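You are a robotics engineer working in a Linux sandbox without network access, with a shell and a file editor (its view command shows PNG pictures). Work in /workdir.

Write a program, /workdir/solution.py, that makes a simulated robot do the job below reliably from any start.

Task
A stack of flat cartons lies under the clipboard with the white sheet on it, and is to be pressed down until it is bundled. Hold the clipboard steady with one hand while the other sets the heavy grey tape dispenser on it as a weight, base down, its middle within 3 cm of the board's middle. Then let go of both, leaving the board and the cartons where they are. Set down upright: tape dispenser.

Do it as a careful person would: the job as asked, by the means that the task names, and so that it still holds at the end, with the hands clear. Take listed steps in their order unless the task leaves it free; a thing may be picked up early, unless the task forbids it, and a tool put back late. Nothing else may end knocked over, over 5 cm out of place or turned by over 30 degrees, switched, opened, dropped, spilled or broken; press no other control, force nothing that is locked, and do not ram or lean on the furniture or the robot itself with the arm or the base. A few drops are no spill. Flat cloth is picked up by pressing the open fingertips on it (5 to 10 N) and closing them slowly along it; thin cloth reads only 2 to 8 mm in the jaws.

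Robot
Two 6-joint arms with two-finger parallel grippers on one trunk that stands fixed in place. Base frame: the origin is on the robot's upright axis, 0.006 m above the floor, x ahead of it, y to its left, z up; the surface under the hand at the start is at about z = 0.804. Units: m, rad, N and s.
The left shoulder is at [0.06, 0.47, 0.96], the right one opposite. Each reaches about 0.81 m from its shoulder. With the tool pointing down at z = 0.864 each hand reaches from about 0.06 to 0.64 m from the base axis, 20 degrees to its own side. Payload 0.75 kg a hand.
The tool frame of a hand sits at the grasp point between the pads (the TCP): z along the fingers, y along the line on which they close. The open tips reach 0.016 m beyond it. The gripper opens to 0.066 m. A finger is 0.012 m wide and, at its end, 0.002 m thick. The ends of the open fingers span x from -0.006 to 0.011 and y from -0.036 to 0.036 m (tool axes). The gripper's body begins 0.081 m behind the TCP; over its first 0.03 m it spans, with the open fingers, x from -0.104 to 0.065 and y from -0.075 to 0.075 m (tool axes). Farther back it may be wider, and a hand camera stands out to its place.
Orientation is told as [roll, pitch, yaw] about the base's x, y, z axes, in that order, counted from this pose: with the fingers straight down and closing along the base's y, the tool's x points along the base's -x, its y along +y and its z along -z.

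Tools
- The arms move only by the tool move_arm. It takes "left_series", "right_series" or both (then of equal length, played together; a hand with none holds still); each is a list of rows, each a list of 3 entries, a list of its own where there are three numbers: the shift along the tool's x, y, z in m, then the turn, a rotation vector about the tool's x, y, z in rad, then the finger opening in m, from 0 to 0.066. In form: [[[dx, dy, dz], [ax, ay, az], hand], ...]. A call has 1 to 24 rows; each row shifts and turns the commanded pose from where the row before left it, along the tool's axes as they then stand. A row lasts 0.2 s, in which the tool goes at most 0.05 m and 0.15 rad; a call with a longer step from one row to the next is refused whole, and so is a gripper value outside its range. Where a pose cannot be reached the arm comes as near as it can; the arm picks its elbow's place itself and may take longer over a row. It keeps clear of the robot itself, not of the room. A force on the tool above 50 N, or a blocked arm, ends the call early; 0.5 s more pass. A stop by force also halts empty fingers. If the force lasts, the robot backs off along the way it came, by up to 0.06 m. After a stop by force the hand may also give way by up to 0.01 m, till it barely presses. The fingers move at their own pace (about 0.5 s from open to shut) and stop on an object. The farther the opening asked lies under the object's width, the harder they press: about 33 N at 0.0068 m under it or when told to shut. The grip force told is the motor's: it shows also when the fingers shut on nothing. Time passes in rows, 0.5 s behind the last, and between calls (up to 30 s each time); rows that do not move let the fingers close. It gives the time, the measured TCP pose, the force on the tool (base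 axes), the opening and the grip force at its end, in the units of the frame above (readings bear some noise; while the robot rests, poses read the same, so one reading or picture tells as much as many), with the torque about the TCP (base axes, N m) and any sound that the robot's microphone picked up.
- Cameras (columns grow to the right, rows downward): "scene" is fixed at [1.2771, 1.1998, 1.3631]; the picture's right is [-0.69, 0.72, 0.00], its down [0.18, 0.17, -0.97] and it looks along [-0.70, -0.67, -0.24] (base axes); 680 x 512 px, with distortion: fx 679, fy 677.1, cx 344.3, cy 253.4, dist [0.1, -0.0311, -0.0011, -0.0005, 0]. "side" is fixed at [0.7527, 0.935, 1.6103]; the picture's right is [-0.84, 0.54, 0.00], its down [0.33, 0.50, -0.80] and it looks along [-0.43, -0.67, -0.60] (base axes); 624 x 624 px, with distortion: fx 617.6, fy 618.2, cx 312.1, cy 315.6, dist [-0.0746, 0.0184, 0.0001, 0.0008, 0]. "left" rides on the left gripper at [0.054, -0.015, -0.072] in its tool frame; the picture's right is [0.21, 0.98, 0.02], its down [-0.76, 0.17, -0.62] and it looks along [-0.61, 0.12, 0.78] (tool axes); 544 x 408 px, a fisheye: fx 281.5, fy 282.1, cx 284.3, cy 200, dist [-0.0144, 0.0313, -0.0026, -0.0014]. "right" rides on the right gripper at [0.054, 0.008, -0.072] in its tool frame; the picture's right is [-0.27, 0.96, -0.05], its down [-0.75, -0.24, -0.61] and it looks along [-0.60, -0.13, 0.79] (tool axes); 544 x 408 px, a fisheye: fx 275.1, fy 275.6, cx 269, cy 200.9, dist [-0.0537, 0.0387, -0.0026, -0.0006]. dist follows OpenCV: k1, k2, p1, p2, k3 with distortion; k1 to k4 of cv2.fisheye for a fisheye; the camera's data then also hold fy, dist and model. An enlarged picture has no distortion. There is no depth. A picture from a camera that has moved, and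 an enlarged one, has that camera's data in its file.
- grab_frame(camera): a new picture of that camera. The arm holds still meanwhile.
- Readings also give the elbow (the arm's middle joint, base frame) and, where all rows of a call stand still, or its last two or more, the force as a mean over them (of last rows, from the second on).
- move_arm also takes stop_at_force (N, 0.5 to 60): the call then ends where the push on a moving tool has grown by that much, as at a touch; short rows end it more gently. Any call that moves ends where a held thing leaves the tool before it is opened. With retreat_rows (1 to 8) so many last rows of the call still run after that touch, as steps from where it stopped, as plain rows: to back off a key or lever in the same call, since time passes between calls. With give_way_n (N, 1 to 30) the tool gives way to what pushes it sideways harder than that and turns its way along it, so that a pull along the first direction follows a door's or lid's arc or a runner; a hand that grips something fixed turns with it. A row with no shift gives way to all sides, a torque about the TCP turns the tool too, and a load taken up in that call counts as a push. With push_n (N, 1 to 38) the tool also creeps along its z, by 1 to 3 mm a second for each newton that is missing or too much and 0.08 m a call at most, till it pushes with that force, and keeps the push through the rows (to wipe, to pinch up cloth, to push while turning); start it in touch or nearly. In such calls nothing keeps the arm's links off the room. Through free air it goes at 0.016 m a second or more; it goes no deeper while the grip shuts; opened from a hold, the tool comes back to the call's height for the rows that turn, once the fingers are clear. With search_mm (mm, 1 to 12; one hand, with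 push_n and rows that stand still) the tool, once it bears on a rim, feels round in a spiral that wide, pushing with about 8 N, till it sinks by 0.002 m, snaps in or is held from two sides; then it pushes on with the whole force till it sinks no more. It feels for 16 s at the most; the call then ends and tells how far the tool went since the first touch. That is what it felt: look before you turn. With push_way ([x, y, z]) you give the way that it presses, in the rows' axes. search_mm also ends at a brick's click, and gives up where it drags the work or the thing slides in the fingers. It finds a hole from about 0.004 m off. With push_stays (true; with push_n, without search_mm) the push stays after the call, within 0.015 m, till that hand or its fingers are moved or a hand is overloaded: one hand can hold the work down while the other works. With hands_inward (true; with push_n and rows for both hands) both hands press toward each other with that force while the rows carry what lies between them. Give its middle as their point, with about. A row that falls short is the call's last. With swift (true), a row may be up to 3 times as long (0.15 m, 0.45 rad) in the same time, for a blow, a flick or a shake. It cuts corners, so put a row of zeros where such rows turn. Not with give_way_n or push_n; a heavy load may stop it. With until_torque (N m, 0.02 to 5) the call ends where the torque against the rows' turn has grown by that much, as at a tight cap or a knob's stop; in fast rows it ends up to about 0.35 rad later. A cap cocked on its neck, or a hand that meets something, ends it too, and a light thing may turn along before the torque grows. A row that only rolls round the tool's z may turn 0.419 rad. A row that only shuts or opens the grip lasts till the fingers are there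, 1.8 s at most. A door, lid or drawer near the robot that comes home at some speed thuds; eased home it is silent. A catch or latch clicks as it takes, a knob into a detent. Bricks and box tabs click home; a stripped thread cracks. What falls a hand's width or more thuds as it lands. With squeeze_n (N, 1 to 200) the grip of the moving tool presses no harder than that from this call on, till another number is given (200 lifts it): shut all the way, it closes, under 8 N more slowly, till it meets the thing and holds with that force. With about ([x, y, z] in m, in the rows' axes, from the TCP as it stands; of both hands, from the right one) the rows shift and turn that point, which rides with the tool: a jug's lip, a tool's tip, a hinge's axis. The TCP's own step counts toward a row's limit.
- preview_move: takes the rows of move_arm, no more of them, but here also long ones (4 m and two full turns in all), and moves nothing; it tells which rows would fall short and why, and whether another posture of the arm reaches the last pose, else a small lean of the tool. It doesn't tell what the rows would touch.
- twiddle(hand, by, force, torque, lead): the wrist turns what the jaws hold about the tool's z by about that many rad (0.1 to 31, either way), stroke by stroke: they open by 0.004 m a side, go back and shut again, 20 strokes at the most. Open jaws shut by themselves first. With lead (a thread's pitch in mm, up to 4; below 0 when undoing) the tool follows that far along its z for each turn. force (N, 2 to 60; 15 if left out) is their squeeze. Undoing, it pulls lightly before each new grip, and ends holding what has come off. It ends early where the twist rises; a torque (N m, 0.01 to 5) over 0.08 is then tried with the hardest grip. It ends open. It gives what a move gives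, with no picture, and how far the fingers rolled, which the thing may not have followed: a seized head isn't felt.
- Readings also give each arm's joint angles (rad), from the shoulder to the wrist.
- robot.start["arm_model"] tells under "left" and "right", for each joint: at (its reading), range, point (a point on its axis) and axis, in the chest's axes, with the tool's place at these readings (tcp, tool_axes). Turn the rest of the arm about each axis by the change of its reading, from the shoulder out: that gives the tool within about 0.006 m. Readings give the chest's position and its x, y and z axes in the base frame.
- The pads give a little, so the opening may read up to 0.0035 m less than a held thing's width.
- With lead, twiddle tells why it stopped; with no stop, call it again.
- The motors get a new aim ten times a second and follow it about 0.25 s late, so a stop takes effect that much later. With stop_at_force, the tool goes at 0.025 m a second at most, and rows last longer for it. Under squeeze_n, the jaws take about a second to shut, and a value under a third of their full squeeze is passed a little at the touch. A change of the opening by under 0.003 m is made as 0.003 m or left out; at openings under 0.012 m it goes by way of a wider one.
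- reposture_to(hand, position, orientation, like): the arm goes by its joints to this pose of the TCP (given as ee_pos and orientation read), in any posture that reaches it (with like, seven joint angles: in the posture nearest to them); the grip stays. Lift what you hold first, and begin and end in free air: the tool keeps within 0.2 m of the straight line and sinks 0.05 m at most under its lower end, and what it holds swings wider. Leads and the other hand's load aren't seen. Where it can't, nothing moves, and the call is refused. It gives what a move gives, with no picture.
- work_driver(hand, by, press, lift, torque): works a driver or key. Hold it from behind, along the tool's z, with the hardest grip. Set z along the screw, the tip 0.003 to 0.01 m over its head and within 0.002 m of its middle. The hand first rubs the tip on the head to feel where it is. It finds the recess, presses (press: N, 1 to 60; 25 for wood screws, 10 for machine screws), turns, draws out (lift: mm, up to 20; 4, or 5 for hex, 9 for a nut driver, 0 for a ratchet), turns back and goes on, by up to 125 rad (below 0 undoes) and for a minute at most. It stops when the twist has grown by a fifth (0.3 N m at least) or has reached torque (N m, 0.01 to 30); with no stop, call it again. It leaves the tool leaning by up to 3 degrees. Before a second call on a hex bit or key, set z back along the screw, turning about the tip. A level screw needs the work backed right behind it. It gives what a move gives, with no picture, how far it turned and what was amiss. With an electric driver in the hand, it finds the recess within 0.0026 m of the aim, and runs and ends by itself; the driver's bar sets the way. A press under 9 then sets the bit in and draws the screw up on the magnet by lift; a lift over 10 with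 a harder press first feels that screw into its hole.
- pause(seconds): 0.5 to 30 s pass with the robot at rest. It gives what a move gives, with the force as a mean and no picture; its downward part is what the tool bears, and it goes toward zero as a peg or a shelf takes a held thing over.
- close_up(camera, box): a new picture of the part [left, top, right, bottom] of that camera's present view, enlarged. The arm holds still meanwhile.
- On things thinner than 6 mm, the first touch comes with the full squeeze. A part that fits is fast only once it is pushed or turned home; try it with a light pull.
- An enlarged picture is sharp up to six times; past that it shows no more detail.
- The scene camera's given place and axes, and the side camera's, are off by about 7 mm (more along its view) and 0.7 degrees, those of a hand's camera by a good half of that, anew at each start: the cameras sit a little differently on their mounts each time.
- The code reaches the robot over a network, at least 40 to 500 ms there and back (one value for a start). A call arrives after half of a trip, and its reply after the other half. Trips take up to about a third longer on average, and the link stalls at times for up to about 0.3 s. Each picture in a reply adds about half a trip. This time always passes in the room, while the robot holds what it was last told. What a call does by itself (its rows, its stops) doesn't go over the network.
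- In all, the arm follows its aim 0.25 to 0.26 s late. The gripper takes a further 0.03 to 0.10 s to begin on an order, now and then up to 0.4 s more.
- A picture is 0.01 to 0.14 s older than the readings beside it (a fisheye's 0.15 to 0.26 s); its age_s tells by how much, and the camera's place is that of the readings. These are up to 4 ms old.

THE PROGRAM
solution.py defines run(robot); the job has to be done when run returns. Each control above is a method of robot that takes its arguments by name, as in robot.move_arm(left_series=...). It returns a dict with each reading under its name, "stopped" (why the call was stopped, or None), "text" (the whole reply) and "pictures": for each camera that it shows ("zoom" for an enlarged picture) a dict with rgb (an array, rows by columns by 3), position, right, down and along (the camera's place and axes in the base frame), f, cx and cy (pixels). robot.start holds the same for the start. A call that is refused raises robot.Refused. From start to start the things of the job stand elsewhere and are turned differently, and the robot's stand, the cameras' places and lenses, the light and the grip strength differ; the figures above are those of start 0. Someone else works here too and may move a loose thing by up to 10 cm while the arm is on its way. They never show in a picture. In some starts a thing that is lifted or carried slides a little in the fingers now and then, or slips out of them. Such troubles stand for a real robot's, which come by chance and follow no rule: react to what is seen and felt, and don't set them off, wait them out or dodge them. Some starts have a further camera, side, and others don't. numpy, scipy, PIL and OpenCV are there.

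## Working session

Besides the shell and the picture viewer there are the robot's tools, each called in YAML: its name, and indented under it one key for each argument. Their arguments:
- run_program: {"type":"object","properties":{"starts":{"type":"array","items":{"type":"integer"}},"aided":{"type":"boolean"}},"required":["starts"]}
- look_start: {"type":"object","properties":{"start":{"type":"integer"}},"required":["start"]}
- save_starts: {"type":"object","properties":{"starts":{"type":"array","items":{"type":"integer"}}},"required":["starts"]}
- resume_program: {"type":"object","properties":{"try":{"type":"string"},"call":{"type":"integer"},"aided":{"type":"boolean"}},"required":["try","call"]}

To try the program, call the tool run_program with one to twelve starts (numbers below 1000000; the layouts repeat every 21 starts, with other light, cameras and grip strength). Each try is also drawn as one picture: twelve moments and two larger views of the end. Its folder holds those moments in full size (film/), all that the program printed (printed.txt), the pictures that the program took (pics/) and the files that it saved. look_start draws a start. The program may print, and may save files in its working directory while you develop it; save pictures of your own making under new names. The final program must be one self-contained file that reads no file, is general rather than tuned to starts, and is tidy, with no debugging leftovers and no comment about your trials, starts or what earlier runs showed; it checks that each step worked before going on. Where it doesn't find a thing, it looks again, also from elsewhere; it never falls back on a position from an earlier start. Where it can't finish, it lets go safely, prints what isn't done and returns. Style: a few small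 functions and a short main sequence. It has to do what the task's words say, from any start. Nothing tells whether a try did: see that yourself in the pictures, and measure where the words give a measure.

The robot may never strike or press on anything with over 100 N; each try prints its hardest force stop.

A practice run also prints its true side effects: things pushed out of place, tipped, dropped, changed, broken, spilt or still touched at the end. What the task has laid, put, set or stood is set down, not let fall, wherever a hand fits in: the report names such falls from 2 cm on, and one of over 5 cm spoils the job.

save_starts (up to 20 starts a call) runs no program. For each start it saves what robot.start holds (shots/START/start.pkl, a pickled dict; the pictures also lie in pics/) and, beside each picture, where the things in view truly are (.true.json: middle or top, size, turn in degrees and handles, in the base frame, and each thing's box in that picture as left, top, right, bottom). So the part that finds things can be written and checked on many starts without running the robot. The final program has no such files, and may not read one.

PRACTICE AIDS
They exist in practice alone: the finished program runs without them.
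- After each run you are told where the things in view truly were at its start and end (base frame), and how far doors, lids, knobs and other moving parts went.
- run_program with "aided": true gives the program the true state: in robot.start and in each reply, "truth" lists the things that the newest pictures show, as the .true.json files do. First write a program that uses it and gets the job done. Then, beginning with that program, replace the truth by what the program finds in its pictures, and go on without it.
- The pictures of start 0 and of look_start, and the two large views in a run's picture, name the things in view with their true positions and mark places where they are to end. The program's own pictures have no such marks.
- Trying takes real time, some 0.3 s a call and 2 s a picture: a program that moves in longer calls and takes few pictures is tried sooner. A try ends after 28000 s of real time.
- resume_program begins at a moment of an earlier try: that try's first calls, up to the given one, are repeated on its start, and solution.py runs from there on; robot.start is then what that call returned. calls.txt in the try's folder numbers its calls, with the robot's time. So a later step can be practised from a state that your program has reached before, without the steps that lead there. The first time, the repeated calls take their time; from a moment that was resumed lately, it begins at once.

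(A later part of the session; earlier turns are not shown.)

```bash
cd /workdir && cat dev/act.py
```

```text
# ---------------------------------------------------------------- cameras and hands

OPEN = 0.066
WRIST = (0, 0, -0.2)  # in the tool frame
REACH, EASY_REACH = 0.587, 0.565  # from a shoulder to its wrist
LOOKOUTS = np.radians((-50, -20, 45))  # bearings from a shoulder, outward
BRISK, GENTLE, CREEP = 0.03, 0.012, 0.006  # metres a row


class Trouble(Exception):
    """A step did not work."""


class FixedCamera:
    def __init__(self, robot, name):
        self.robot, self.name, self.error = robot, name, np.zeros(6)

    def view_of(self, picture):
        return View(picture, nudged(camera_of(picture), self.error), (0.007, 0.012))

    def view(self, around=None):
        """A new view, enlarged around a point if one is given and in sight."""
        if around is not None:
            whole = self.view_of(self.robot.start["pictures"][self.name])
            point = apply(inv(whole.camera), [around])
            pixel, half = whole.pixels(point), 0.24 * whole.lens[0, 0] / norm(point)
            if whole.shows(pixel)[0]:
                box = np.clip([pixel - half, pixel + half], 0, whole.tones.shape[1::-1]).astype(int)
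                return self.view_of(self.robot.close_up(camera=self.name, box=box.ravel().tolist())["pictures"]["zoom"])
        return self.view_of(self.robot.grab_frame(camera=self.name)["pictures"][self.name])


class Hand:
    """One arm with its camera. `error` nudges the pose that is read onto the one that was seen."""

    def __init__(self, robot, name):
        self.robot, self.name, self.reply, self.error = robot, name, robot.start, np.zeros(6)
        self.side = 1 if name == "left" else -1
        self.shoulder = np.array([0.06, 0.47 * self.side, 0.96])
        self.command, self.opening = self.reading, OPEN
        picture = robot.start["pictures"][name]
        self.bracket = View(picture, inv(self.reading) @ camera_of(picture), (0.004, 0.007))
        fingers = Guess(np.eye(4), shape=fingers_shape(self.width))
        best_fit([self.bracket], [fingers], 12, 24)
        fit([self.bracket], [fingers], 4)

    @property
    def reading(self):
        axes = Rotation.from_euler("xyz", self.reply[self.name + "_orientation"]).as_matrix() @ DOWN
        return frame(self.reply[self.name + "_ee_pos"], axes)

    @property
    def pose(self):
        return nudged(self.reading, self.error)

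    @property
    def width(self):
        return self.reply[self.name + "_width"]

    def view(self, around=None):
        picture = self.robot.grab_frame(camera=self.name)["pictures"][self.name]
        pose = nudged(camera_of(picture) @ inv(self.bracket.prior), self.error)
        return View(picture, pose, (0.006, 0.05), self.bracket.pose, fingers_shape(self.width))

    def overreach(self, pose, reach=REACH):
        """The level vector by which a pose lies beyond the arm's reach."""
        arm = apply(nudged(pose, -self.error), WRIST) - self.shoulder
        return way(yaw_of(arm)) * max(0, norm(arm[:2]) - np.sqrt(reach ** 2 - arm[2] ** 2))

    def move_by(self, change, pace, **options):
        """Nudges the commanded pose along a straight line, easing in and out. Tells whether it was stopped."""
        count = int(1.6 * max(norm(change[:3]), norm(change[3:]) / 3) / pace) + 1
        rows = []
        for share in [*np.diff(np.sin(np.linspace(0, np.pi / 2, count + 1)) ** 2), 0]:
            shift, twist = share * np.reshape(change, (2, 3)) @ self.command[:3, :3]
            rows.append([shift.tolist(), twist.tolist(), self.opening])
            self.command = nudged(self.command, share * change)
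        for first in range(0, len(rows), 24):
            self.reply = self.robot.move_arm(**{self.name + "_series": rows[first:first + 24]}, **options)
            if self.reply["stopped"]:
                self.command = self.reading
                return True
        return False

    def go(self, target, pace=BRISK, tolerance=0.01, tries=4):
        """Moves as near to a pose as it reaches, making up for sag. Tells whether it got there."""
        target = shifted(target, -self.overreach(target))
        for _ in range(tries):
            if self.move_by(between(self.pose, target), pace):
                raise Trouble(f"the {self.name} hand was stopped: {self.reply['stopped']}")
            if norm(between(self.pose, target)[:3]) < tolerance:
                return True
        return False

    def grip(self, opening, **options):
        self.opening = opening
        self.move_by(np.zeros(6), CREEP, **options)

    def go_to_lookout(self, bearing):
        yaw = self.side * bearing
        self.go(tool_pose(self.shoulder + 0.37 * way(yaw) + 0.15 * UP, 0.6 * yaw, 0.15))


def adopt(cameras, views, things, shares):
    """Keeps what a fit has shown, both about the things and about the cameras that saw them."""
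    for camera, view, share in zip(cameras, views, shares.max(axis=1)):
        if share > 0.65:
            camera.error = camera.error + view.change[:6]
            view.prior = view.pose
        view.change = np.zeros(7)
    for thing in things:
        thing.prior, thing.change = thing.pose, np.zeros(7)


def look(cameras, things, hiding=(), enough=0.65):
    """Takes new pictures and tells whether they show the first thing about where it was."""
    views = [camera.view(things[0].pose[:3, 3]) for camera in cameras]
    shares = best_fit(views, things, 6, 100, hiding)
    seen = shares[:, 0].max() > enough
    if seen:
        adopt(cameras, views, things, shares)
    for thing in things:
        thing.change = np.zeros(7)
    return seen


def survey(hands, fixed):
    """Finds the board and the dispenser, moving the hands to other lookouts as needed."""
    cameras, earlier = [*hands, *fixed], []
    for bearing in (None, *LOOKOUTS):
        for hand in hands if bearing else ():
            hand.go_to_lookout(bearing)
        views = [camera.view() for camera in cameras] + earlier
        earlier = earlier + views[:len(hands)]
        board = spot_board(views)
        if board:
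            board.prior = frame(board.pose[:3, 3], board.pose[:3, :3] / board.size)
            adopt(cameras, views, [board], best_fit(views, [board], 8, 40))
            dispenser = spot_dispenser(views, board)
            if dispenser:
                return Guess(board.pose, STANDING, CLIPBOARD), Guess(dispenser.pose, STANDING, DISPENSER)
    raise Trouble("the clipboard or the dispenser was not found")


# ---------------------------------------------------------------- holding the board

def pinch_pose(hand, board, short=0.0):
    """Level fingers on the board's nearest corner, with the wrist ahead of the robot's stand."""
    corners = apply(board.pose, corners_of(BOARD_HALF - 0.018)) - 0.003 * UP
    corner = corners[np.argmin(norm(corners - hand.shoulder, axis=1))]
    yaw = np.arccos(np.clip((corner[0] - 0.27) / 0.2, 0, 0.7))
    return tool_pose(corner, -hand.side * yaw, np.radians(87), -hand.side * np.pi / 2) @ frame((0, 0, -short))


def pinch_board(hand, fixed, board):
    """Closes in on the corner, steering by the hand's camera. Tells whether the fingers hold it."""
    for height, cameras in ((0.15, [hand, *fixed]), (0.065, [hand])):
        hand.go(shifted(pinch_pose(hand, board, 0.06), height * UP))
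        if not look(cameras, [board], enough=0.45):
            return False
        board.spread = np.zeros(7)
    hand.go(pinch_pose(hand, board, 0.06), GENTLE)
    hand.go(pinch_pose(hand, board), GENTLE, 0.002, 6)
    hand.grip(0, squeeze_n=15)
    return 0.0015 < hand.width < 0.012


def let_go_of_board(hand):
    if hand.opening < OPEN:
        hand.grip(OPEN)
        hand.go(hand.pose @ frame((0, 0, -0.07)), GENTLE)
        hand.go(shifted(hand.pose, 0.15 * UP))


def hold_board(hands, fixed):
    """Takes hold of the board with the hand farther from the dispenser."""
    for _ in range(3):
        board, dispenser = survey(hands, fixed)
        carrier, holder = hands if dispenser.pose[1, 3] > board.pose[1, 3] else hands[::-1]
        if holder.overreach(pinch_pose(holder, board)).any():
            raise Trouble(f"the {holder.name} hand cannot reach the clipboard to hold it steady")
        if pinch_board(holder, fixed, board):
            return carrier, holder, dispenser, board
        let_go_of_board(holder)
    raise Trouble("the clipboard could not be gripped")


# ---------------------------------------------------------------- moving the dispenser

# Tilt in degrees and mm behind the middle. Held farther back, it pivots and can only be shifted.
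CARRYING_GRIPS = [(30, 3), (35, 5), (40, 7), (45, 9), (50, 11), (55, 13), (58, 15)]
SHIFTING_GRIPS = [(58, 30), (58, 40), (58, 50), (58, 60)]


def placing_yaw(hand, board):
    return yaw_of(board.pose[:3, 3] - hand.shoulder)


def gripping_yaw(hand, dispenser, board):
    """The heading along the dispenser that needs the least turning on the way to the board."""
    along = dispenser.pose[:3, 0]
    return yaw_of(along * np.sign(along @ way(placing_yaw(hand, board))))


def off_middle(dispenser, board):
    return norm(dispenser.pose[:3, 3] - board.pose[:3, 3])


def body_grip(hand, dispenser, board):
    """Across the dispenser's body, as steep and as near its middle as still reaches the board's middle."""
    def across(base, yaw, tilt, back):
        height = np.interp(tilt, (45, 58), (0.025, 0.031))
        return tool_pose(base - back / 1000 * way(yaw) + height * UP, yaw, np.radians(tilt))

    grips = CARRYING_GRIPS + (SHIFTING_GRIPS if off_middle(dispenser, board) < 0.07 else [])
    middle = board.pose[:3, 3], placing_yaw(hand, board)
    grip = min(grips, key=lambda grip: norm(hand.overreach(across(*middle, *grip), EASY_REACH)))
    return across(dispenser.pose[:3, 3], gripping_yaw(hand, dispenser, board), *grip)


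def roll_grip(hand, dispenser, board):
    """Across the narrow roll, where the hand has room to point away from its shoulder and so reach farther."""
    top, along = apply(dispenser.pose, (0.02, 0, 0.055)), way(gripping_yaw(hand, dispenser, board))
    yaws = [yaw_of(along + share * way(yaw_of(top - hand.shoulder))) for share in np.arange(0.2, 1.1, 0.1)]
    grips = [tool_pose(top, yaw, np.pi / 4) @ frame((-0.007, 0, -0.014)) for yaw in yaws]
    return min(grips, key=lambda grip: norm(hand.overreach(shifted(grip, 0.075 * UP))))


def locate_dispenser(hand, fixed, dispenser, board):
    """Looks at the dispenser from close above, and searches anew if it is not there."""
    for bearing in (None, None, *LOOKOUTS, None):
        yaw = gripping_yaw(hand, dispenser, board)
        above = tool_pose(dispenser.pose[:3, 3] - 0.06 * way(yaw) + 0.16 * UP, yaw, 0.2)
        hand.go(shifted(above, -hand.overreach(above, EASY_REACH)), tolerance=0.02)
        if look([hand], [dispenser, board]):
            return
        if bearing:
            hand.go_to_lookout(bearing)
        dispenser.prior = (spot_dispenser([camera.view() for camera in (hand, *fixed)], board) or dispenser).pose
    raise Trouble("the dispenser was not found standing upright")


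def grasp(hand, dispenser, board, grip, width):
    """Comes down on the dispenser in steps, steering by the hand's camera, and closes on that width."""
    for height in (0.075, 0.045, 0.035, 0.027):
        hand.go(shifted(grip(hand, dispenser, board), height * UP), GENTLE, 0.012)
        if height > 0.04 and not look([hand], [dispenser], [board]):
            raise Trouble("the dispenser is not where it was")
    if not hand.go(grip(hand, dispenser, board), CREEP, 0.006, 2):
        raise Trouble("the fingers did not get round the dispenser")
    hand.grip(0)
    if abs(hand.width - width * dispenser.size) > 0.007:
        raise Trouble("the fingers did not close on the dispenser")


def draw_nearer(hand, dispenser, board):
    """Slides a dispenser that stands too far off for a grip on its body toward the robot."""
    grasp(hand, dispenser, board, roll_grip, 0.02)
    outward = way(yaw_of(hand.pose[:3, 3] - hand.shoulder))
    held = inv(hand.pose) @ dispenser.pose
    hand.move_by(np.r_[-0.04 * outward, 0.3 * np.cross(hand.pose[:3, 2], outward) * UP], CREEP)
    dispenser.prior = shifted(dispenser.pose, ((hand.pose @ held) - dispenser.pose)[:3, 3] * (1, 1, 0))


def near_board(pose, board):
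    """Whether a dispenser at this pose would graze the board if it were lifted."""
    corners = apply(inv(board.pose) @ pose, corners_of(DISPENSER_HALF))[:, :2]
    return np.all(abs(corners) < BOARD_HALF + 0.02, axis=1).any()


def pose_in_hand(hand, fixed, held, board):
    """How the dispenser sits in the fingers by now, as far as the fixed cameras show it."""
    aloft = Guess(hand.pose @ held, [0.006, 0.006, 0.01, 0.1, 0.1, 0.03, 0], DISPENSER)
    look(fixed, [aloft, board], [Guess(hand.pose, shape=fingers_shape(hand.width))], 0.55)
    return inv(hand.pose) @ aloft.pose


def carry(hand, dispenser, held, goal, pace, tries):
    """Takes the dispenser toward a pose and checks that it is still in the fingers."""
    try:
        hand.go(goal @ inv(held), pace, 0.005, tries)
    finally:
        dispenser.prior = upright(hand.pose @ held, dispenser.pose[2, 3])
    if hand.width < 0.01:
        raise Trouble("the dispenser slipped out")


def upright(pose, height):
    return frame((*pose[:2, 3], height), norm(pose[:3, 0]) * turn(yaw_of(pose[:3, 0]) * UP))


def move_to_middle(hand, fixed, dispenser, board):
    grasp(hand, dispenser, board, body_grip, 2 * DISPENSER_HALF[1])
    start, held, yaw = dispenser.pose, inv(hand.pose) @ dispenser.pose, gripping_yaw(hand, dispenser, board)
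    goal = frame(board.pose[:3, 3], turn((placing_yaw(hand, board) - yaw) * UP) @ start[:3, :3])
    far = off_middle(dispenser, board) > 0.07
    height = goal[2, 3] + (0.035 if far else 0.012)
    while start[2, 3] < goal[2, 3] - 0.05 and near_board(start, board):
        start = shifted(start, -0.015 * way(yaw))
        carry(hand, dispenser, held, shifted(start, 0.004 * UP), CREEP, 1)
    carry(hand, dispenser, held, upright(start, height), CREEP, 5)
    held = pose_in_hand(hand, fixed, held, board) if far else held
    if (hand.pose @ held)[2, 2] < 0.95 * dispenser.size or hand.width < 0.04:
        raise Trouble("the dispenser has slid in the fingers")
    carry(hand, dispenser, held, upright(goal, height), GENTLE, 1)
    held = pose_in_hand(hand, fixed, held, board) if far else held
    set_down(hand, goal @ inv(held))
    dispenser.prior = upright(hand.pose @ held, goal[2, 3])


def set_down(hand, target):
    """Steers down toward a pose, and on till the hand stops following and no longer hangs by its load."""
    for _ in range(30):
        change, height = between(hand.pose, shifted(target, -hand.overreach(target))), hand.pose[2, 3]
        step = np.clip(-change[2] / 2, 0.007, 0.03)
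        change *= change[2] < -0.01
        change[2] = -step
        hand.move_by(change, CREEP)
        if height - hand.pose[2, 3] < 0.4 * step and hand.reading[2, 3] > hand.command[2, 3]:
            return hand.grip(OPEN)
    raise Trouble("the dispenser found no support")


def let_go_of_dispenser(hand, dispenser):
    if hand.opening < OPEN and hand.width > 0.01:
        set_down(hand, shifted(hand.pose, (dispenser.pose[2, 3] + 0.05 - hand.pose[2, 3]) * UP))
    hand.grip(OPEN)
    hand.go(shifted(hand.pose, 0.08 * UP), GENTLE)


def weigh_down(hand, fixed, dispenser, board):
    """Moves the dispenser, again if need be, till it is seen standing on the board's middle."""
    for _ in range(7):
        locate_dispenser(hand, fixed, dispenser, board)
        if off_middle(dispenser, board) < 0.016:
            return
        try:
            if norm(hand.overreach(body_grip(hand, dispenser, board))) > 0:
                draw_nearer(hand, dispenser, board)
            else:
                move_to_middle(hand, fixed, dispenser, board)
        except Trouble as trouble:
            print("Starting over:", trouble)
        let_go_of_dispenser(hand, dispenser)


def run(robot):
    hands = [Hand(robot, name) for name in ("left", "right")]
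    fixed = [FixedCamera(robot, name) for name in ("scene", "side") if name in robot.start["pictures"]]
    try:
        carrier, holder, dispenser, board = hold_board(hands, fixed)
        weigh_down(carrier, fixed, dispenser, board)
        let_go_of_board(holder)
    except Trouble as trouble:
        print("Not done:", trouble)
```

```bash
cd /workdir && cat dev/vision.py dev/find.py
```

```text
"""Hold the clipboard by a corner and set the tape dispenser on its middle.

Things are found by fitting the outlines of simple solid models to the pictures. The same
fit tells where a hand truly is, since the joint readings are millimetres and degrees off.
"""
import itertools

import cv2
import numpy as np
from numpy.linalg import inv, norm
from scipy.spatial import ConvexHull
from scipy.spatial.transform import Rotation

UP = np.array([0.0, 0.0, 1.0])
DOWN = np.diag([-1.0, 1.0, -1.0])  # tool axes with the fingers straight down


# ---------------------------------------------------------------- geometry

def frame(position=(0, 0, 0), axes=np.eye(3)):
    matrix = np.eye(4)
    matrix[:3, :3], matrix[:3, 3] = axes, position
    return matrix


def apply(matrix, points):
    return np.asarray(points) @ matrix[:3, :3].T + matrix[:3, 3]


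def turn(vector):
    return Rotation.from_rotvec(vector).as_matrix()


def nudged(matrix, change):
    """A frame shifted, turned about its own origin and, given a seventh number, resized."""
    axes = turn(change[3:6]) @ matrix[:3, :3] * np.exp(np.sum(change[6:]))
    return frame(matrix[:3, 3] + change[:3], axes)


def shifted(matrix, shift):
    return frame(matrix[:3, 3] + shift, matrix[:3, :3])


def between(start, end):
    """The shift and turn that nudge one frame onto another."""
    return np.r_[end[:3, 3] - start[:3, 3], Rotation.from_matrix(end[:3, :3] @ inv(start[:3, :3])).as_rotvec()]


def way(yaw):
    return np.array([np.cos(yaw), np.sin(yaw), 0.0])


def yaw_of(vector):
    return np.arctan2(vector[1], vector[0])


def tool_pose(position, yaw, tilt, roll=0.0):
    """The fingers raised from straight down by a tilt toward a heading, and rolled about their line."""
    return frame(position, turn(yaw * UP) @ turn((0, -tilt, 0)) @ DOWN @ turn(roll * UP))


def corners_of(half):
    return [(x * half[0], y * half[1], 0) for x in (1, -1) for y in (1, -1)]


# ---------------------------------------------------------------- shapes, in mm at nominal size

PAPER, TAPE, GREY, FINGER, OTHER, PAD, CLIP = range(1, 8)
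BRIGHT, YELLOW = 0, 1
SHEET = np.array([0.297, 0.210])
BOARD_HALF = np.array([0.160, 0.114])
DISPENSER_HALF = np.array([0.075, 0.029])
STACK, TAPE_HEIGHT = 0.096, 0.060  # of the sheet above the desk, and of the tape above the base
STANDING = [0.02, 0.02, 0, 0, 0, 0.2, 0]  # the spread of a thing that rests on a known level
BALL = np.array([v / norm(v) for v in itertools.product((-1.0, 0.0, 1.0), repeat=3) if any(v)])


def solid(colour, corners, rounding=0.0):
    points = np.array(corners, float)[:, None] + (rounding * BALL if rounding else 0.0)
    return colour, ConvexHull(points.reshape(-1, 3) / 1000)


def slab(colour, profile, sides, rounding=0.0):
    return solid(colour, [(x, y, z) for x, z in profile for y in sides], rounding)


def dispenser_shape():
    """Origin in the middle of the base, x from the cutter to the roll."""
    roll = [(29 + 32 * np.cos(a), 40.2 + 32 * np.sin(a)) for a in np.radians(range(0, 360, 15))]
    walls = ([(-71.2, 3), (-71.2, 52.6), (-61.5, 52.6), (-52, 35), (-52, 3)],
             [(-71.2, 3), (-45, 27.6), (-5, 33.2), (72, 3)],
             [(-5, 3), (-5, 33.2), (27.5, 46.2), (38.4, 48.5), (64.2, 34.2), (72, 24), (72, 3)])
    return ([slab(TAPE, roll, (-9.7, 9.7)),
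             slab(TAPE, [(24, 71.9), (24, 71.7), (-66, 56.5), (-66, 56.3)], (-9.7, 9.7)),
             slab(GREY, itertools.product((-71.6, -62), (3, 53.5)), (-20, 20), 2),
             slab(GREY, itertools.product((-70, 72), (1, 18)), (-22, 22)),
             slab(GREY, [(64, 1), (64, 34), (70, 34), (73, 1)], (-22, 22))]
            + [slab(GREY, wall, (22 * side, 26 * side), 3) for wall in walls for side in (1, -1)])


def clipboard_shape():
    """Origin in the middle of the board at the level of the sheet, x toward the clip."""
    return [slab(PAPER, itertools.product((-153.6, 142.6), (-2.5, 0)), (-104.6, 104.6)),
            slab(OTHER, itertools.product((-160, 160), (-6, -3)), (-114, 114)),
            slab(CLIP, [(112, 0), (135, 13), (152, 13), (156, -3)], (-54, 54))]


def fingers_shape(opening):
    """In the tool frame: the tapered tips, their inner faces, and the rest with room to spare."""
    face = [(-1.3, 0, 16), (8.7, 0, 16), (-19.4, 5, -35), (18.8, 5, -35)]
    tip = face + [(x, 1.7 if z > 0 else 24, z) for x, _, z in face]
    pad = face + [(x, y - 0.05, z) for x, y, z in face]
    rest = [*itertools.product((-20, 20), (4, 25), [-33]), *itertools.product((-24, 29), (6, 34), (-45, -85))]
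    return [solid(colour, [(x, side * (opening * 500 + y), z) for x, y, z in corners])
            for colour, corners in ((FINGER, tip), (PAD, pad), (OTHER, rest)) for side in (1, -1)]


CLIPBOARD, DISPENSER = clipboard_shape(), dispenser_shape()


# ---------------------------------------------------------------- fitting shapes to pictures

class Guess:
    """A frame that is known to within a spread (3 shifts, 3 turns, size), and its fitted change."""

    def __init__(self, prior, spread=np.zeros(7), shape=()):
        self.prior, self.spread, self.shape = prior, np.array(spread, float), shape
        self.change = np.zeros(7)

    @property
    def pose(self):
        return nudged(self.prior, self.change)

    @property
    def size(self):
        return norm(self.pose[:3, 0])


class View(Guess):
    """A picture, taken by a camera that sits at `mount` in the guessed frame."""

    def __init__(self, picture, prior, spread, mount=np.eye(4), shape=()):
        super().__init__(prior, np.r_[np.repeat(spread, 3), 0], shape)
        self.picture, self.mount = picture, mount
        self.lens = np.array([[picture["f"], 0, picture["cx"]],
                              [0, picture.get("fy", picture["f"]), picture["cy"]], [0, 0, 1]])
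        self.bend = np.array(picture.get("dist", np.zeros(5)), float)
        self.fisheye = picture.get("model") == "fisheye"
        red, green, blue = cv2.split(cv2.GaussianBlur(picture["rgb"].astype(np.float32), (0, 0), 0.9))
        self.tones = cv2.merge([(red + green + blue) / 3, (red + 3 * green) / 4 - blue, green - red])

    @property
    def camera(self):
        return self.pose @ self.mount

    def pixels(self, points):
        """Where points in the camera's frame fall in the picture."""
        radius = np.hypot(points[:, 0], points[:, 1]) + 1e-12
        angle = np.arctan2(radius, points[:, 2])
        out = angle if self.fisheye else np.tan(np.minimum(angle, 1.2))
        terms = self.bend[3::-1] if self.fisheye else self.bend[1::-1]
        out = out * np.polyval([*terms, 1], np.minimum(out, 1.2) ** 2)
        return points[:, :2] * (out / radius)[:, None] @ self.lens[:2, :2] + self.lens[:2, 2]

    def rays(self, pixels):
        undistort = cv2.fisheye.undistortPoints if self.fisheye else cv2.undistortPoints
        flat = undistort(np.array(pixels, float).reshape(-1, 1, 2), self.lens, self.bend)[:, 0]
        return np.c_[flat, np.ones(len(flat))] @ self.camera[:3, :3].T

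    def shows(self, pixels):
        inside = np.all((pixels > 4) & (pixels < np.array(self.tones.shape[1::-1]) - 5), axis=1)
        return inside & (norm(pixels - self.lens[:2, 2], axis=1) < 0.98 * self.lens[0, 0])

    def sample(self, pixels):
        """Brightness, yellowness and greenness on a grid of pixels."""
        return cv2.remap(self.tones, pixels.astype(np.float32), None, cv2.INTER_LINEAR,
                         borderMode=cv2.BORDER_REPLICATE)

    def tone_at(self, grid, tone):
        """One tone on a grid of points in the room, and zero where they are out of the picture."""
        pixels = self.pixels(apply(inv(self.camera), grid.reshape(-1, 3)))
        return self.sample(pixels.reshape(*grid.shape[:2], 2))[..., tone] * self.shows(pixels).reshape(grid.shape[:2])


def camera_of(picture):
    return frame(picture["position"], Rotation.from_matrix(
        np.transpose([picture["right"], picture["down"], picture["along"]])).as_matrix())


def fixed_view(picture):
    return View(picture, camera_of(picture), (0.007, 0.012))


def colours_seen(view, things, rays):
    """The colour of the first solid that each ray from the camera meets."""
    nearest, seen = np.full(len(rays), np.inf), np.zeros(len(rays), int)
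    for thing in things:
        into = inv(thing.pose) @ view.camera
        for colour, hull in thing.shape:
            slope = rays @ (hull.equations[:, :3] @ into[:3, :3]).T + 1e-15
            depth = -(hull.equations @ into[:, 3]) / slope
            enter = np.where(slope < 0, depth, 0).max(axis=1)
            hit = enter < np.minimum(nearest, np.where(slope > 0, depth, np.inf).min(axis=1))
            nearest[hit], seen[hit] = enter[hit], colour
    return seen


def rim(hull, eye, spacing):
    """Points on a solid's outline as seen from the eye, and their outward directions."""
    facing = hull.equations @ [*eye, 1] > 0
    face, corner = np.nonzero(facing[:, None] & ~facing[hull.neighbors])
    a, b = (hull.points[hull.simplices[face, (corner + k) % 3]] - eye for k in (1, 2))
    out = np.cross(a, b)
    arcs = np.r_[0, np.cumsum(np.arctan2(norm(out, axis=1), np.sum(a * b, axis=1)))]
    part, edge = np.modf(np.interp(np.arange(spacing / 2, arcs[-1], spacing), arcs, range(len(arcs))))
    a, b, out = (v[edge.astype(int)] for v in (a, b, out))
    share = part * norm(a, axis=1) / (part * norm(a, axis=1) + (1 - part) * norm(b, axis=1))
    rays = a + (b - a) * share[:, None]
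    out *= (np.sign(out @ (eye - hull.points.mean(axis=0))) * norm(rays, axis=1) / norm(out, axis=1))[:, None]
    return eye + rays, out


class Outline:
    """The visible edges of one thing in one view, and where the picture has them."""

    def __init__(self, view, thing, things, wanted):
        self.view, self.thing = view, thing
        to_camera, pixel = inv(view.camera) @ thing.pose, 1 / view.lens[0, 0]
        rims = [(colour, *rim(hull, inv(to_camera)[:3, 3], 4 * pixel)) for colour, hull in thing.shape
                if colour in wanted]
        colours = np.concatenate([np.full(len(points), colour) for colour, points, _ in rims])
        points, out = (np.vstack([entry[k] for entry in rims]) for k in (1, 2))
        inner, outer = (apply(to_camera, points + k * pixel * out) for k in (-1.0, 2.5))
        keep = (view.shows(view.pixels(outer)) & (colours_seen(view, [view, *things], inner) == colours)
                & (colours_seen(view, [view, *things], outer) != colours))
        across = view.pixels(outer[keep]) - view.pixels(inner[keep])
        self.points, self.colours, self.across = points[keep], colours[keep], across / norm(across, axis=1)[:, None]

    def pixels(self):
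        return self.view.pixels(apply(inv(self.view.camera) @ self.thing.pose, self.points))

    def contrast(self, pixels, gap):
        """How much the picture looks like each point's kind of edge at a row of pixels."""
        inner, outer = (self.view.sample(pixels + k * self.across[:, None]) for k in (-gap, gap))
        level = np.mean(inner[..., 0] + outer[..., 0], axis=1, keepdims=True) / 2 + 10
        bright, yellow, green = np.moveaxis(inner - outer, 2, 0) / level
        change = np.sqrt(bright ** 2 + (3 * green) ** 2)
        colours = self.colours[:, None]
        return np.select([colours == PAPER, colours == TAPE, colours == GREY],
                         [bright / 0.3, yellow / 0.1, (change + 0.3 * bright + green) / 0.2], change / 0.2)

    def match_whole(self, reach):
        """Finds the one shift in the picture that suits the whole outline best."""
        steps = np.arange(-reach, reach + 1, 4.0)
        shifts = np.array(list(itertools.product(steps, steps)))
        score = np.tanh(self.contrast(self.pixels()[:, None] + shifts, 5) / 3).mean(axis=0)
        self.targets = self.pixels() + shifts[np.argmax(score * (1 - 0.15 * norm(shifts, axis=1) / reach))]
        self.weights = np.ones(len(self.points))

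    def match_points(self, reach):
        """Finds for each point the best edge across the outline."""
        steps = np.linspace(-reach, reach, 49)
        pixels = self.pixels()[:, None] + steps[:, None] * self.across[:, None]
        contrast = self.contrast(pixels, 1.2)
        peaks = np.pad((contrast[:, 1:-1] >= contrast[:, 2:]) & (contrast[:, 1:-1] > contrast[:, :-2]), ((0, 0), (1, 1)))
        strength = np.tanh(np.maximum(contrast, 0)) * peaks
        best = range(len(pixels)), np.argmax(strength * np.exp(-(steps / reach) ** 2), axis=1)
        self.targets, self.weights = pixels[best], strength[best]

    def misses(self):
        return np.sum((self.pixels() - self.targets) * self.across, axis=1)


def adjust(outlines, guesses, tolerance):
    """One robust Gauss-Newton step on all that is free in the guesses."""
    free = [(guess, k) for guess in guesses for k in np.flatnonzero(guess.spread)]
    misses = [outline.misses() for outline in outlines]
    slopes = []
    for guess, k in free:
        guess.change[k] += 1e-5
        slopes.append(np.concatenate([o.misses() - miss if guess in (o.view, o.thing) else 0 * miss
                                      for o, miss in zip(outlines, misses)]) * guess.spread[k] / 1e-5)
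        guess.change[k] -= 1e-5
    slopes, misses = np.array(slopes), np.concatenate(misses)
    weights = np.concatenate([o.weights for o in outlines]) ** 2 / (tolerance ** 2 + misses ** 2) / 4
    strain = np.array([guess.change[k] / guess.spread[k] for guess, k in free])
    steps = np.linalg.solve(slopes * weights @ slopes.T + np.eye(len(free)), slopes * weights @ misses + strain)
    for (guess, k), step in zip(free, steps):
        guess.change[k] -= step * guess.spread[k]


def fit(views, things, search=60, hiding=()):
    """Fits things and views to each other. Gives the share of each outline that lies on an edge."""
    outlines = []
    for stage, reach in enumerate((search, 24, 16, 12, 8, 6, 4, 3, 3)):
        wanted = (PAPER, TAPE, FINGER, PAD) + ((GREY,) if reach < 16 else ())
        outlines = [Outline(view, thing, [*things, *hiding], wanted) for view in views for thing in things]
        outlines = [outline for outline in outlines if len(outline.points) >= 12]
        if not outlines:
            break
        for outline in outlines:
            (outline.match_points if stage else outline.match_whole)(reach)
        for _ in range(3):
            adjust(outlines, [*views, *things], min(reach, 24) / 4)
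    shares = np.zeros((len(views), len(things)))
    for o in outlines:
        shares[views.index(o.view), things.index(o.thing)] = np.mean((abs(o.misses()) < 1.5) & (o.weights > 0.4))
    return shares


def best_fit(views, things, tries, search=60, hiding=()):
    """The best of several fits, begun at scattered places within the spreads."""
    guesses, dice, results = [*views, *things], np.random.default_rng(0), []
    for attempt in range(tries):
        for guess in guesses:
            guess.change = dice.normal(size=7) * guess.spread * (attempt > 0)
        shares = fit(views, things, search, hiding)
        strain = sum(np.sum((guess.change / (guess.spread + 1e-12)) ** 2) for guess in guesses)
        results.append((shares.sum() - 0.004 * strain, shares, [guess.change for guess in guesses]))
    _, shares, changes = max(results, key=lambda result: result[0])
    for guess, change in zip(guesses, changes):
        guess.change = change
    return shares



# ---------------------------------------------------------------- finding things

def patches(views, tone, size, heights, cell):
    """Yields frames in which a level rectangle of that size stands out by a tone, the best first."""
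    grid = np.mgrid[-0.3:1.0:cell, -1.3:1.3:cell, 0:1].T[0]
    span = np.arange(-round(0.8 * size[0] / cell), round(0.8 * size[0] / cell) + 1) * cell
    best, where = np.zeros(grid.shape[:2]), np.zeros((*grid.shape[:2], 2))
    for height in heights:
        plan = np.float32(sum(view.tone_at(grid + height * UP, tone) for view in views))
        for yaw in np.radians(range(0, 180, 10)):
            x, y = (np.add.outer(span * np.sin(a), span * np.cos(a)) for a in (yaw, yaw + np.pi / 2))
            beyond = np.array([x - size[0] / 2, -x - size[0] / 2, y - size[1] / 2, -y - size[1] / 2])
            parts = [beyond.max(axis=0) <= 0, *((beyond > 0) & (beyond.max(axis=0) < 3 * cell))]
            inside, *sides = (cv2.filter2D(plan, -1, np.float32(part / part.sum())) for part in parts)
            score = inside - np.max(sides, axis=0)
            where[score > best] = height, yaw
            best = np.maximum(best, score)
    while best.any():
        peak = np.unravel_index(np.argmax(best), best.shape)
        yield frame(grid[peak] + where[peak][0] * UP, turn(where[peak][1] * UP))
        best[norm(grid - grid[peak], axis=2) < size[0] / 2] = 0


def standing_out(view, things, half, colours, tone):
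    """By what share of its brightness one part of the first thing exceeds another in a tone."""
    grid = apply(things[0].pose, np.mgrid[-0.85:0.86:0.05, -0.8:0.81:0.1, 0:1].T[0] * [*half, 0])
    grid = np.vstack([grid, grid + TAPE_HEIGHT * UP]) if TAPE in colours else grid
    bright, tones = (view.tone_at(grid, kind).ravel() for kind in (BRIGHT, tone))
    seen = colours_seen(view, [view, *things], apply(inv(view.camera), grid.reshape(-1, 3))) * (bright > 0)
    first, second = (seen == colour for colour in colours)
    if not first.any() or not second.any():
        return 0.0
    return (np.median(tones[first]) - np.median(tones[second])) / (np.median(bright[first]) + 10)


def spot_board(views):
    """The white sheet that has a clip on one end, if three views agree on it."""
    found = []
    for place in itertools.islice(patches(views, BRIGHT, SHEET, np.arange(0.7, 1.0, 0.02), 0.01), 3):
        for yaw in np.radians((0, 90, 180, 270)):
            board = Guess(place @ frame(axes=turn(yaw * UP)), [0.03, 0.03, 0.03, 0, 0, 0.1, 0.05], CLIPBOARD)
            shares = best_fit(views, [board], 2, 40)[:, 0]
            clips = np.array([standing_out(view, [board], BOARD_HALF, (PAPER, CLIP), BRIGHT) for view in views])
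            if np.sum(shares > 0.85) >= 3 and np.sum(shares * clips > 0.2) >= 2:
                found.append((shares ** 2 @ (1 + clips), board))
    return max(found, key=lambda entry: entry[0])[1] if found else None


def spot_dispenser(views, board):
    """The likeliest place of the dispenser, on the desk or on the board, going by its yellow tape."""
    found, heights = [], apply(board.pose, [(0, 0, TAPE_HEIGHT - STACK), (0, 0, TAPE_HEIGHT)])[:, 2]
    for place in itertools.islice(patches(views, YELLOW, (0.12, 0.02), heights, 0.005), 4):
        for yaw in (0, np.pi):
            prior = place @ frame(axes=board.size * turn(yaw * UP)) @ frame(-TAPE_HEIGHT * UP)
            dispenser = Guess(prior, STANDING, DISPENSER)
            shares = best_fit(views, [dispenser], 3, 16, [board])[:, 0]
            shares *= [standing_out(view, [dispenser, board], DISPENSER_HALF, (TAPE, GREY), YELLOW) > 0.14
                       for view in views]
            if shares.max() > 0.75:
                found.append((shares @ shares, dispenser))
    return max(found, key=lambda entry: entry[0])[1] if found else None
```

```bash
cd /workdir && cat dev/wrap.py dev/mk.sh dev/lg.sh dev/sm.py; python dev/sm.py 011
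```

```text
# ======================= development wrapper
import pickle, traceback, sys
_run, _LOG, _T, _OUT = run, [], {}, []
def _say(*a): _OUT.append(' '.join(str(x) for x in a))
def _r(v, k=1000, n=1): return '[' + ' '.join(f'{x:.{n}f}' for x in np.ravel(v) * k) + ']'
def _e(v): return _r(v[:3]) + _r(v[3:6], 57.3)
def _truth():
    o = ''
    for n in ('tape dispenser', 'clipboard'):
        t = _T.get(n)
        if t:
            s = f" {n[0].upper()}{_r(t['centre'], 1000, 0)} y{t['yaw']} t{t['tilt']}"
            if _T.get(n + 's') != s: o += s
            _T[n + 's'] = s
    return o
def _where():
    names = [f.name for f in traceback.extract_stack() if not f.name.startswith(('_', '<')) and f.name not in ('call', 'move_by', 'go', 'look')]
    return '/'.join(names[len(names) - names[::-1].index('run'):])[-34:]
class _Proxy:
    def __init__(self, robot): self.r, self.start, self.Refused = robot, robot.start, robot.Refused; self.take(robot.start)
    def take(self, r):
        for t in r.get('truth') or []: _T[t['name']] = t
    def __getattr__(self, name):
        def call(**kw):
            r = getattr(self.r, name)(**kw); self.take(r); _T['n'] = _T.get('n', 0) + 1
            return r
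        return call
_move_by, _go, _best_fit = Hand.move_by, Hand.go, best_fit
def _mb(self, change, pace, **kw):
    try: _move_by(self, change, pace, **kw)
    finally:
        r = self.reply; tg = getattr(self, '_tg', None); txt = r['text']
        snd = [l for l in txt.split('\n') if 'sound' in l.lower() or 'short' in l.lower()]
        _say(_T['n'], f"{r['time']:.0f}s", self.name[0], _where(), 'by', _r(change[:3], 1000, 0), 'at', _r(self.pose[:3, 3]), 'miss' + _e(between(tg, self.pose)) if tg is not None else '', 'lag', _r(between(self.command, self.reading)[:3], 1000, 0),
             'F', _r(r[self.name + '_force'], 1, 0), 'w', self.width, r[self.name + '_gripper_force'], r['stopped'] or '', snd or '', _truth())
        _LOG.append(('move', _T['n'], self.name, self.command, self.reading, self.error, {k: v for k, v in r.items() if k != 'pictures'}))
def _g(self, target, *a, **kw):
    self._tg = target
    try: return _go(self, target, *a, **kw)
    finally: self._tg = None
def _bf(views, things, tries, search=60, hiding=()):
    sh = _best_fit(views, things, tries, search, hiding)
    if 'spot' not in _where() and things[0].shape in (CLIPBOARD, DISPENSER):
        _say('   FIT', _T.get('n'), _where(), _r(sh.T, 1, 2), 'views', *[_e(v.change) for v in views], 'things', *[_r(t.pose[:3, 3]) + f'y{np.degrees(yaw_of(t.pose[:3,0])):.1f} t{np.degrees(np.arccos(min(1, t.pose[2,2]/t.size))):.1f} s{t.size:.3f}' for t in things], _truth())
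        pk = lambda t: (t.prior, t.spread, t.change, 'C' if t.shape is CLIPBOARD else 'D' if t.shape is DISPENSER else [(c, h.points) for c, h in t.shape])
        _LOG.append(('fit', _T.get('n'), _where(), [(v.picture, v.mount, pk(v)) for v in views], [pk(t) for t in things], [pk(t) for t in hiding], sh, {k: v for k, v in _T.items() if isinstance(v, dict)}, search))
    return sh
Hand.move_by, Hand.go, best_fit = _mb, _g, _bf
def run(robot):
    try:
        p = _Proxy(robot); _say(_truth(), 's', _T['clipboard']['size'][1] / .32 if 'clipboard' in _T else '')
        _run(p)
    finally:
        open('log.txt', 'w').write('\n'.join(_OUT) + '\n'); pickle.dump(_LOG, open('log.pkl', 'wb'))
#!/bin/bash
cd /workdir; cat dev/vision.py dev/find.py dev/act.py > dev/full.py
if [ "$1" = final ]; then cp dev/full.py solution.py; else cat dev/full.py dev/wrap.py > solution.py; fi
python -c "import solution"
#!/bin/bash
# lg.sh run [from-pattern]
awk -v p="${2:-.}" '$0~p{f=1} f' /workdir/runs/$1/log.txt | sed -e 's/_dispenser//g; s/carry_over_board\///; s/ w 0.06[56][0-9]* 0\.[0-9] */ /; s/  */ /g; s/-0\([] ]\)/0\1/g' | cut -c1-${3:-260}
"""one line a run from the logs"""
import sys,re,glob,pickle,numpy as np
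for pat in sys.argv[1:]:
  for d in sorted(glob.glob(f'/workdir/runs/{pat}*'),key=lambda d:int(d.split('start')[-1])):
    L=pickle.load(open(d+'/log.pkl','rb'));M=[e for e in L if e[0]=='move'];F=[e for e in L if e[0]=='fit']
    o=d.split('/')[-1]+f" L{int(d.split('start')[-1])%21} cams{len(F[0][3]) if F else 0} "
    if M:
        o+='Fmax %.0f/%.0f '%tuple(max([np.linalg.norm(e[6][s+'_force']) for e in M]) for s in('left','right'))
        C=[t for e in M for t in e[6].get('truth',[]) if t['name']=='clipboard'];D=[t for e in M for t in e[6].get('truth',[]) if t['name']=='tape dispenser']
        if C and D: o+='Ctilt %d Cmove %.0f Dtilt %d off %.0f '%(max(t['tilt'] for t in C),1000*np.linalg.norm(np.subtract(C[0]['centre'],C[-1]['centre'])),max(t['tilt'] for t in D),1000*np.linalg.norm(np.subtract(D[-1]['centre'],C[-1]['centre'])[:2]))
    o+=' '.join(f[2].split('/')[-1][:2]+''.join(f'{min(9,int(x*10))}' for x in f[6][:,0]) for f in F)
    print(o,[e[6]['stopped'][:60] for e in M if e[6]['stopped']] or '')
011_start0 L0 cams4 Fmax 37/16 Ctilt 0 Cmove 1 Dtilt 3 off 4 su0999 pi999 pi8 lo9 gr9 gr8 po43 po87 lo8 ['stopped in row 7 (left hand): the force on the tool passed i']
011_start4 L4 cams4 Fmax 35/18 Ctilt 1 Cmove 3 Dtilt 6 off 3 su9999 pi999 pi9 lo9 gr9 gr8 po88 po88 lo8 
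011_start5 L5 cams4 Fmax 35/18 Ctilt 0 Cmove 1 Dtilt 9 off 3 su9999 pi999 pi9 lo9 gr8 gr8 po87 po87 lo8 
011_start6 L6 cams4 Fmax 26/18 Ctilt 3 Cmove 3 Dtilt 7 off 5 su9999 pi999 pi9 lo8 gr8 gr8 po57 po88 lo7 
011_start11 L11 cams6 Fmax 37/19 Ctilt 1 Cmove 1 Dtilt 4 off 4 su999999 pi999 pi9 lo9 gr9 gr8 po86 lo8 gr8 gr8 lo8 gr8 gr9 po87 po97 lo8 ['stopped in row 6 (left hand): the held thing left the tool; ', 'stopped in row 9 (left hand): the force on the tool passed i']
011_start12 L12 cams4 Fmax 33/15 Ctilt 0 Cmove 1 Dtilt 3 off 1 su9999 pi999 pi9 lo9 gr8 gr8 po89 po78 lo8 
011_start17 L17 cams4 Fmax 33/15 Ctilt 0 Cmove 1 Dtilt 11 off 4 su0999 pi999 pi8 lo8 gr9 gr9 po59 po68 lo2 lo9 gr8 gr8 po68 po88 lo7 ['stopped in row 14 (left hand): the force on the tool passed ', 'stopped in row 15 (left hand): the force on the tool passed ', 'stopped in row 16 (left hand): the force on the tool passed ', 'stopped in row 15 (left hand): the force on the tool passed ', 'stopped in row 19 (left hand): the force on the tool passed ', 'stopped in row 22 (left hand): the force on the tool passed ']
011_start19 L19 cams4 Fmax 33/18 Ctilt 1 Cmove 1 Dtilt 6 off 2 su7999 pi999 pi9 lo8 gr9 gr8 lo8 gr9 gr8 po88 lo9 gr9 gr8 po68 po88 lo8 ['stopped in row 19 (left hand): the held thing left the tool;']
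```

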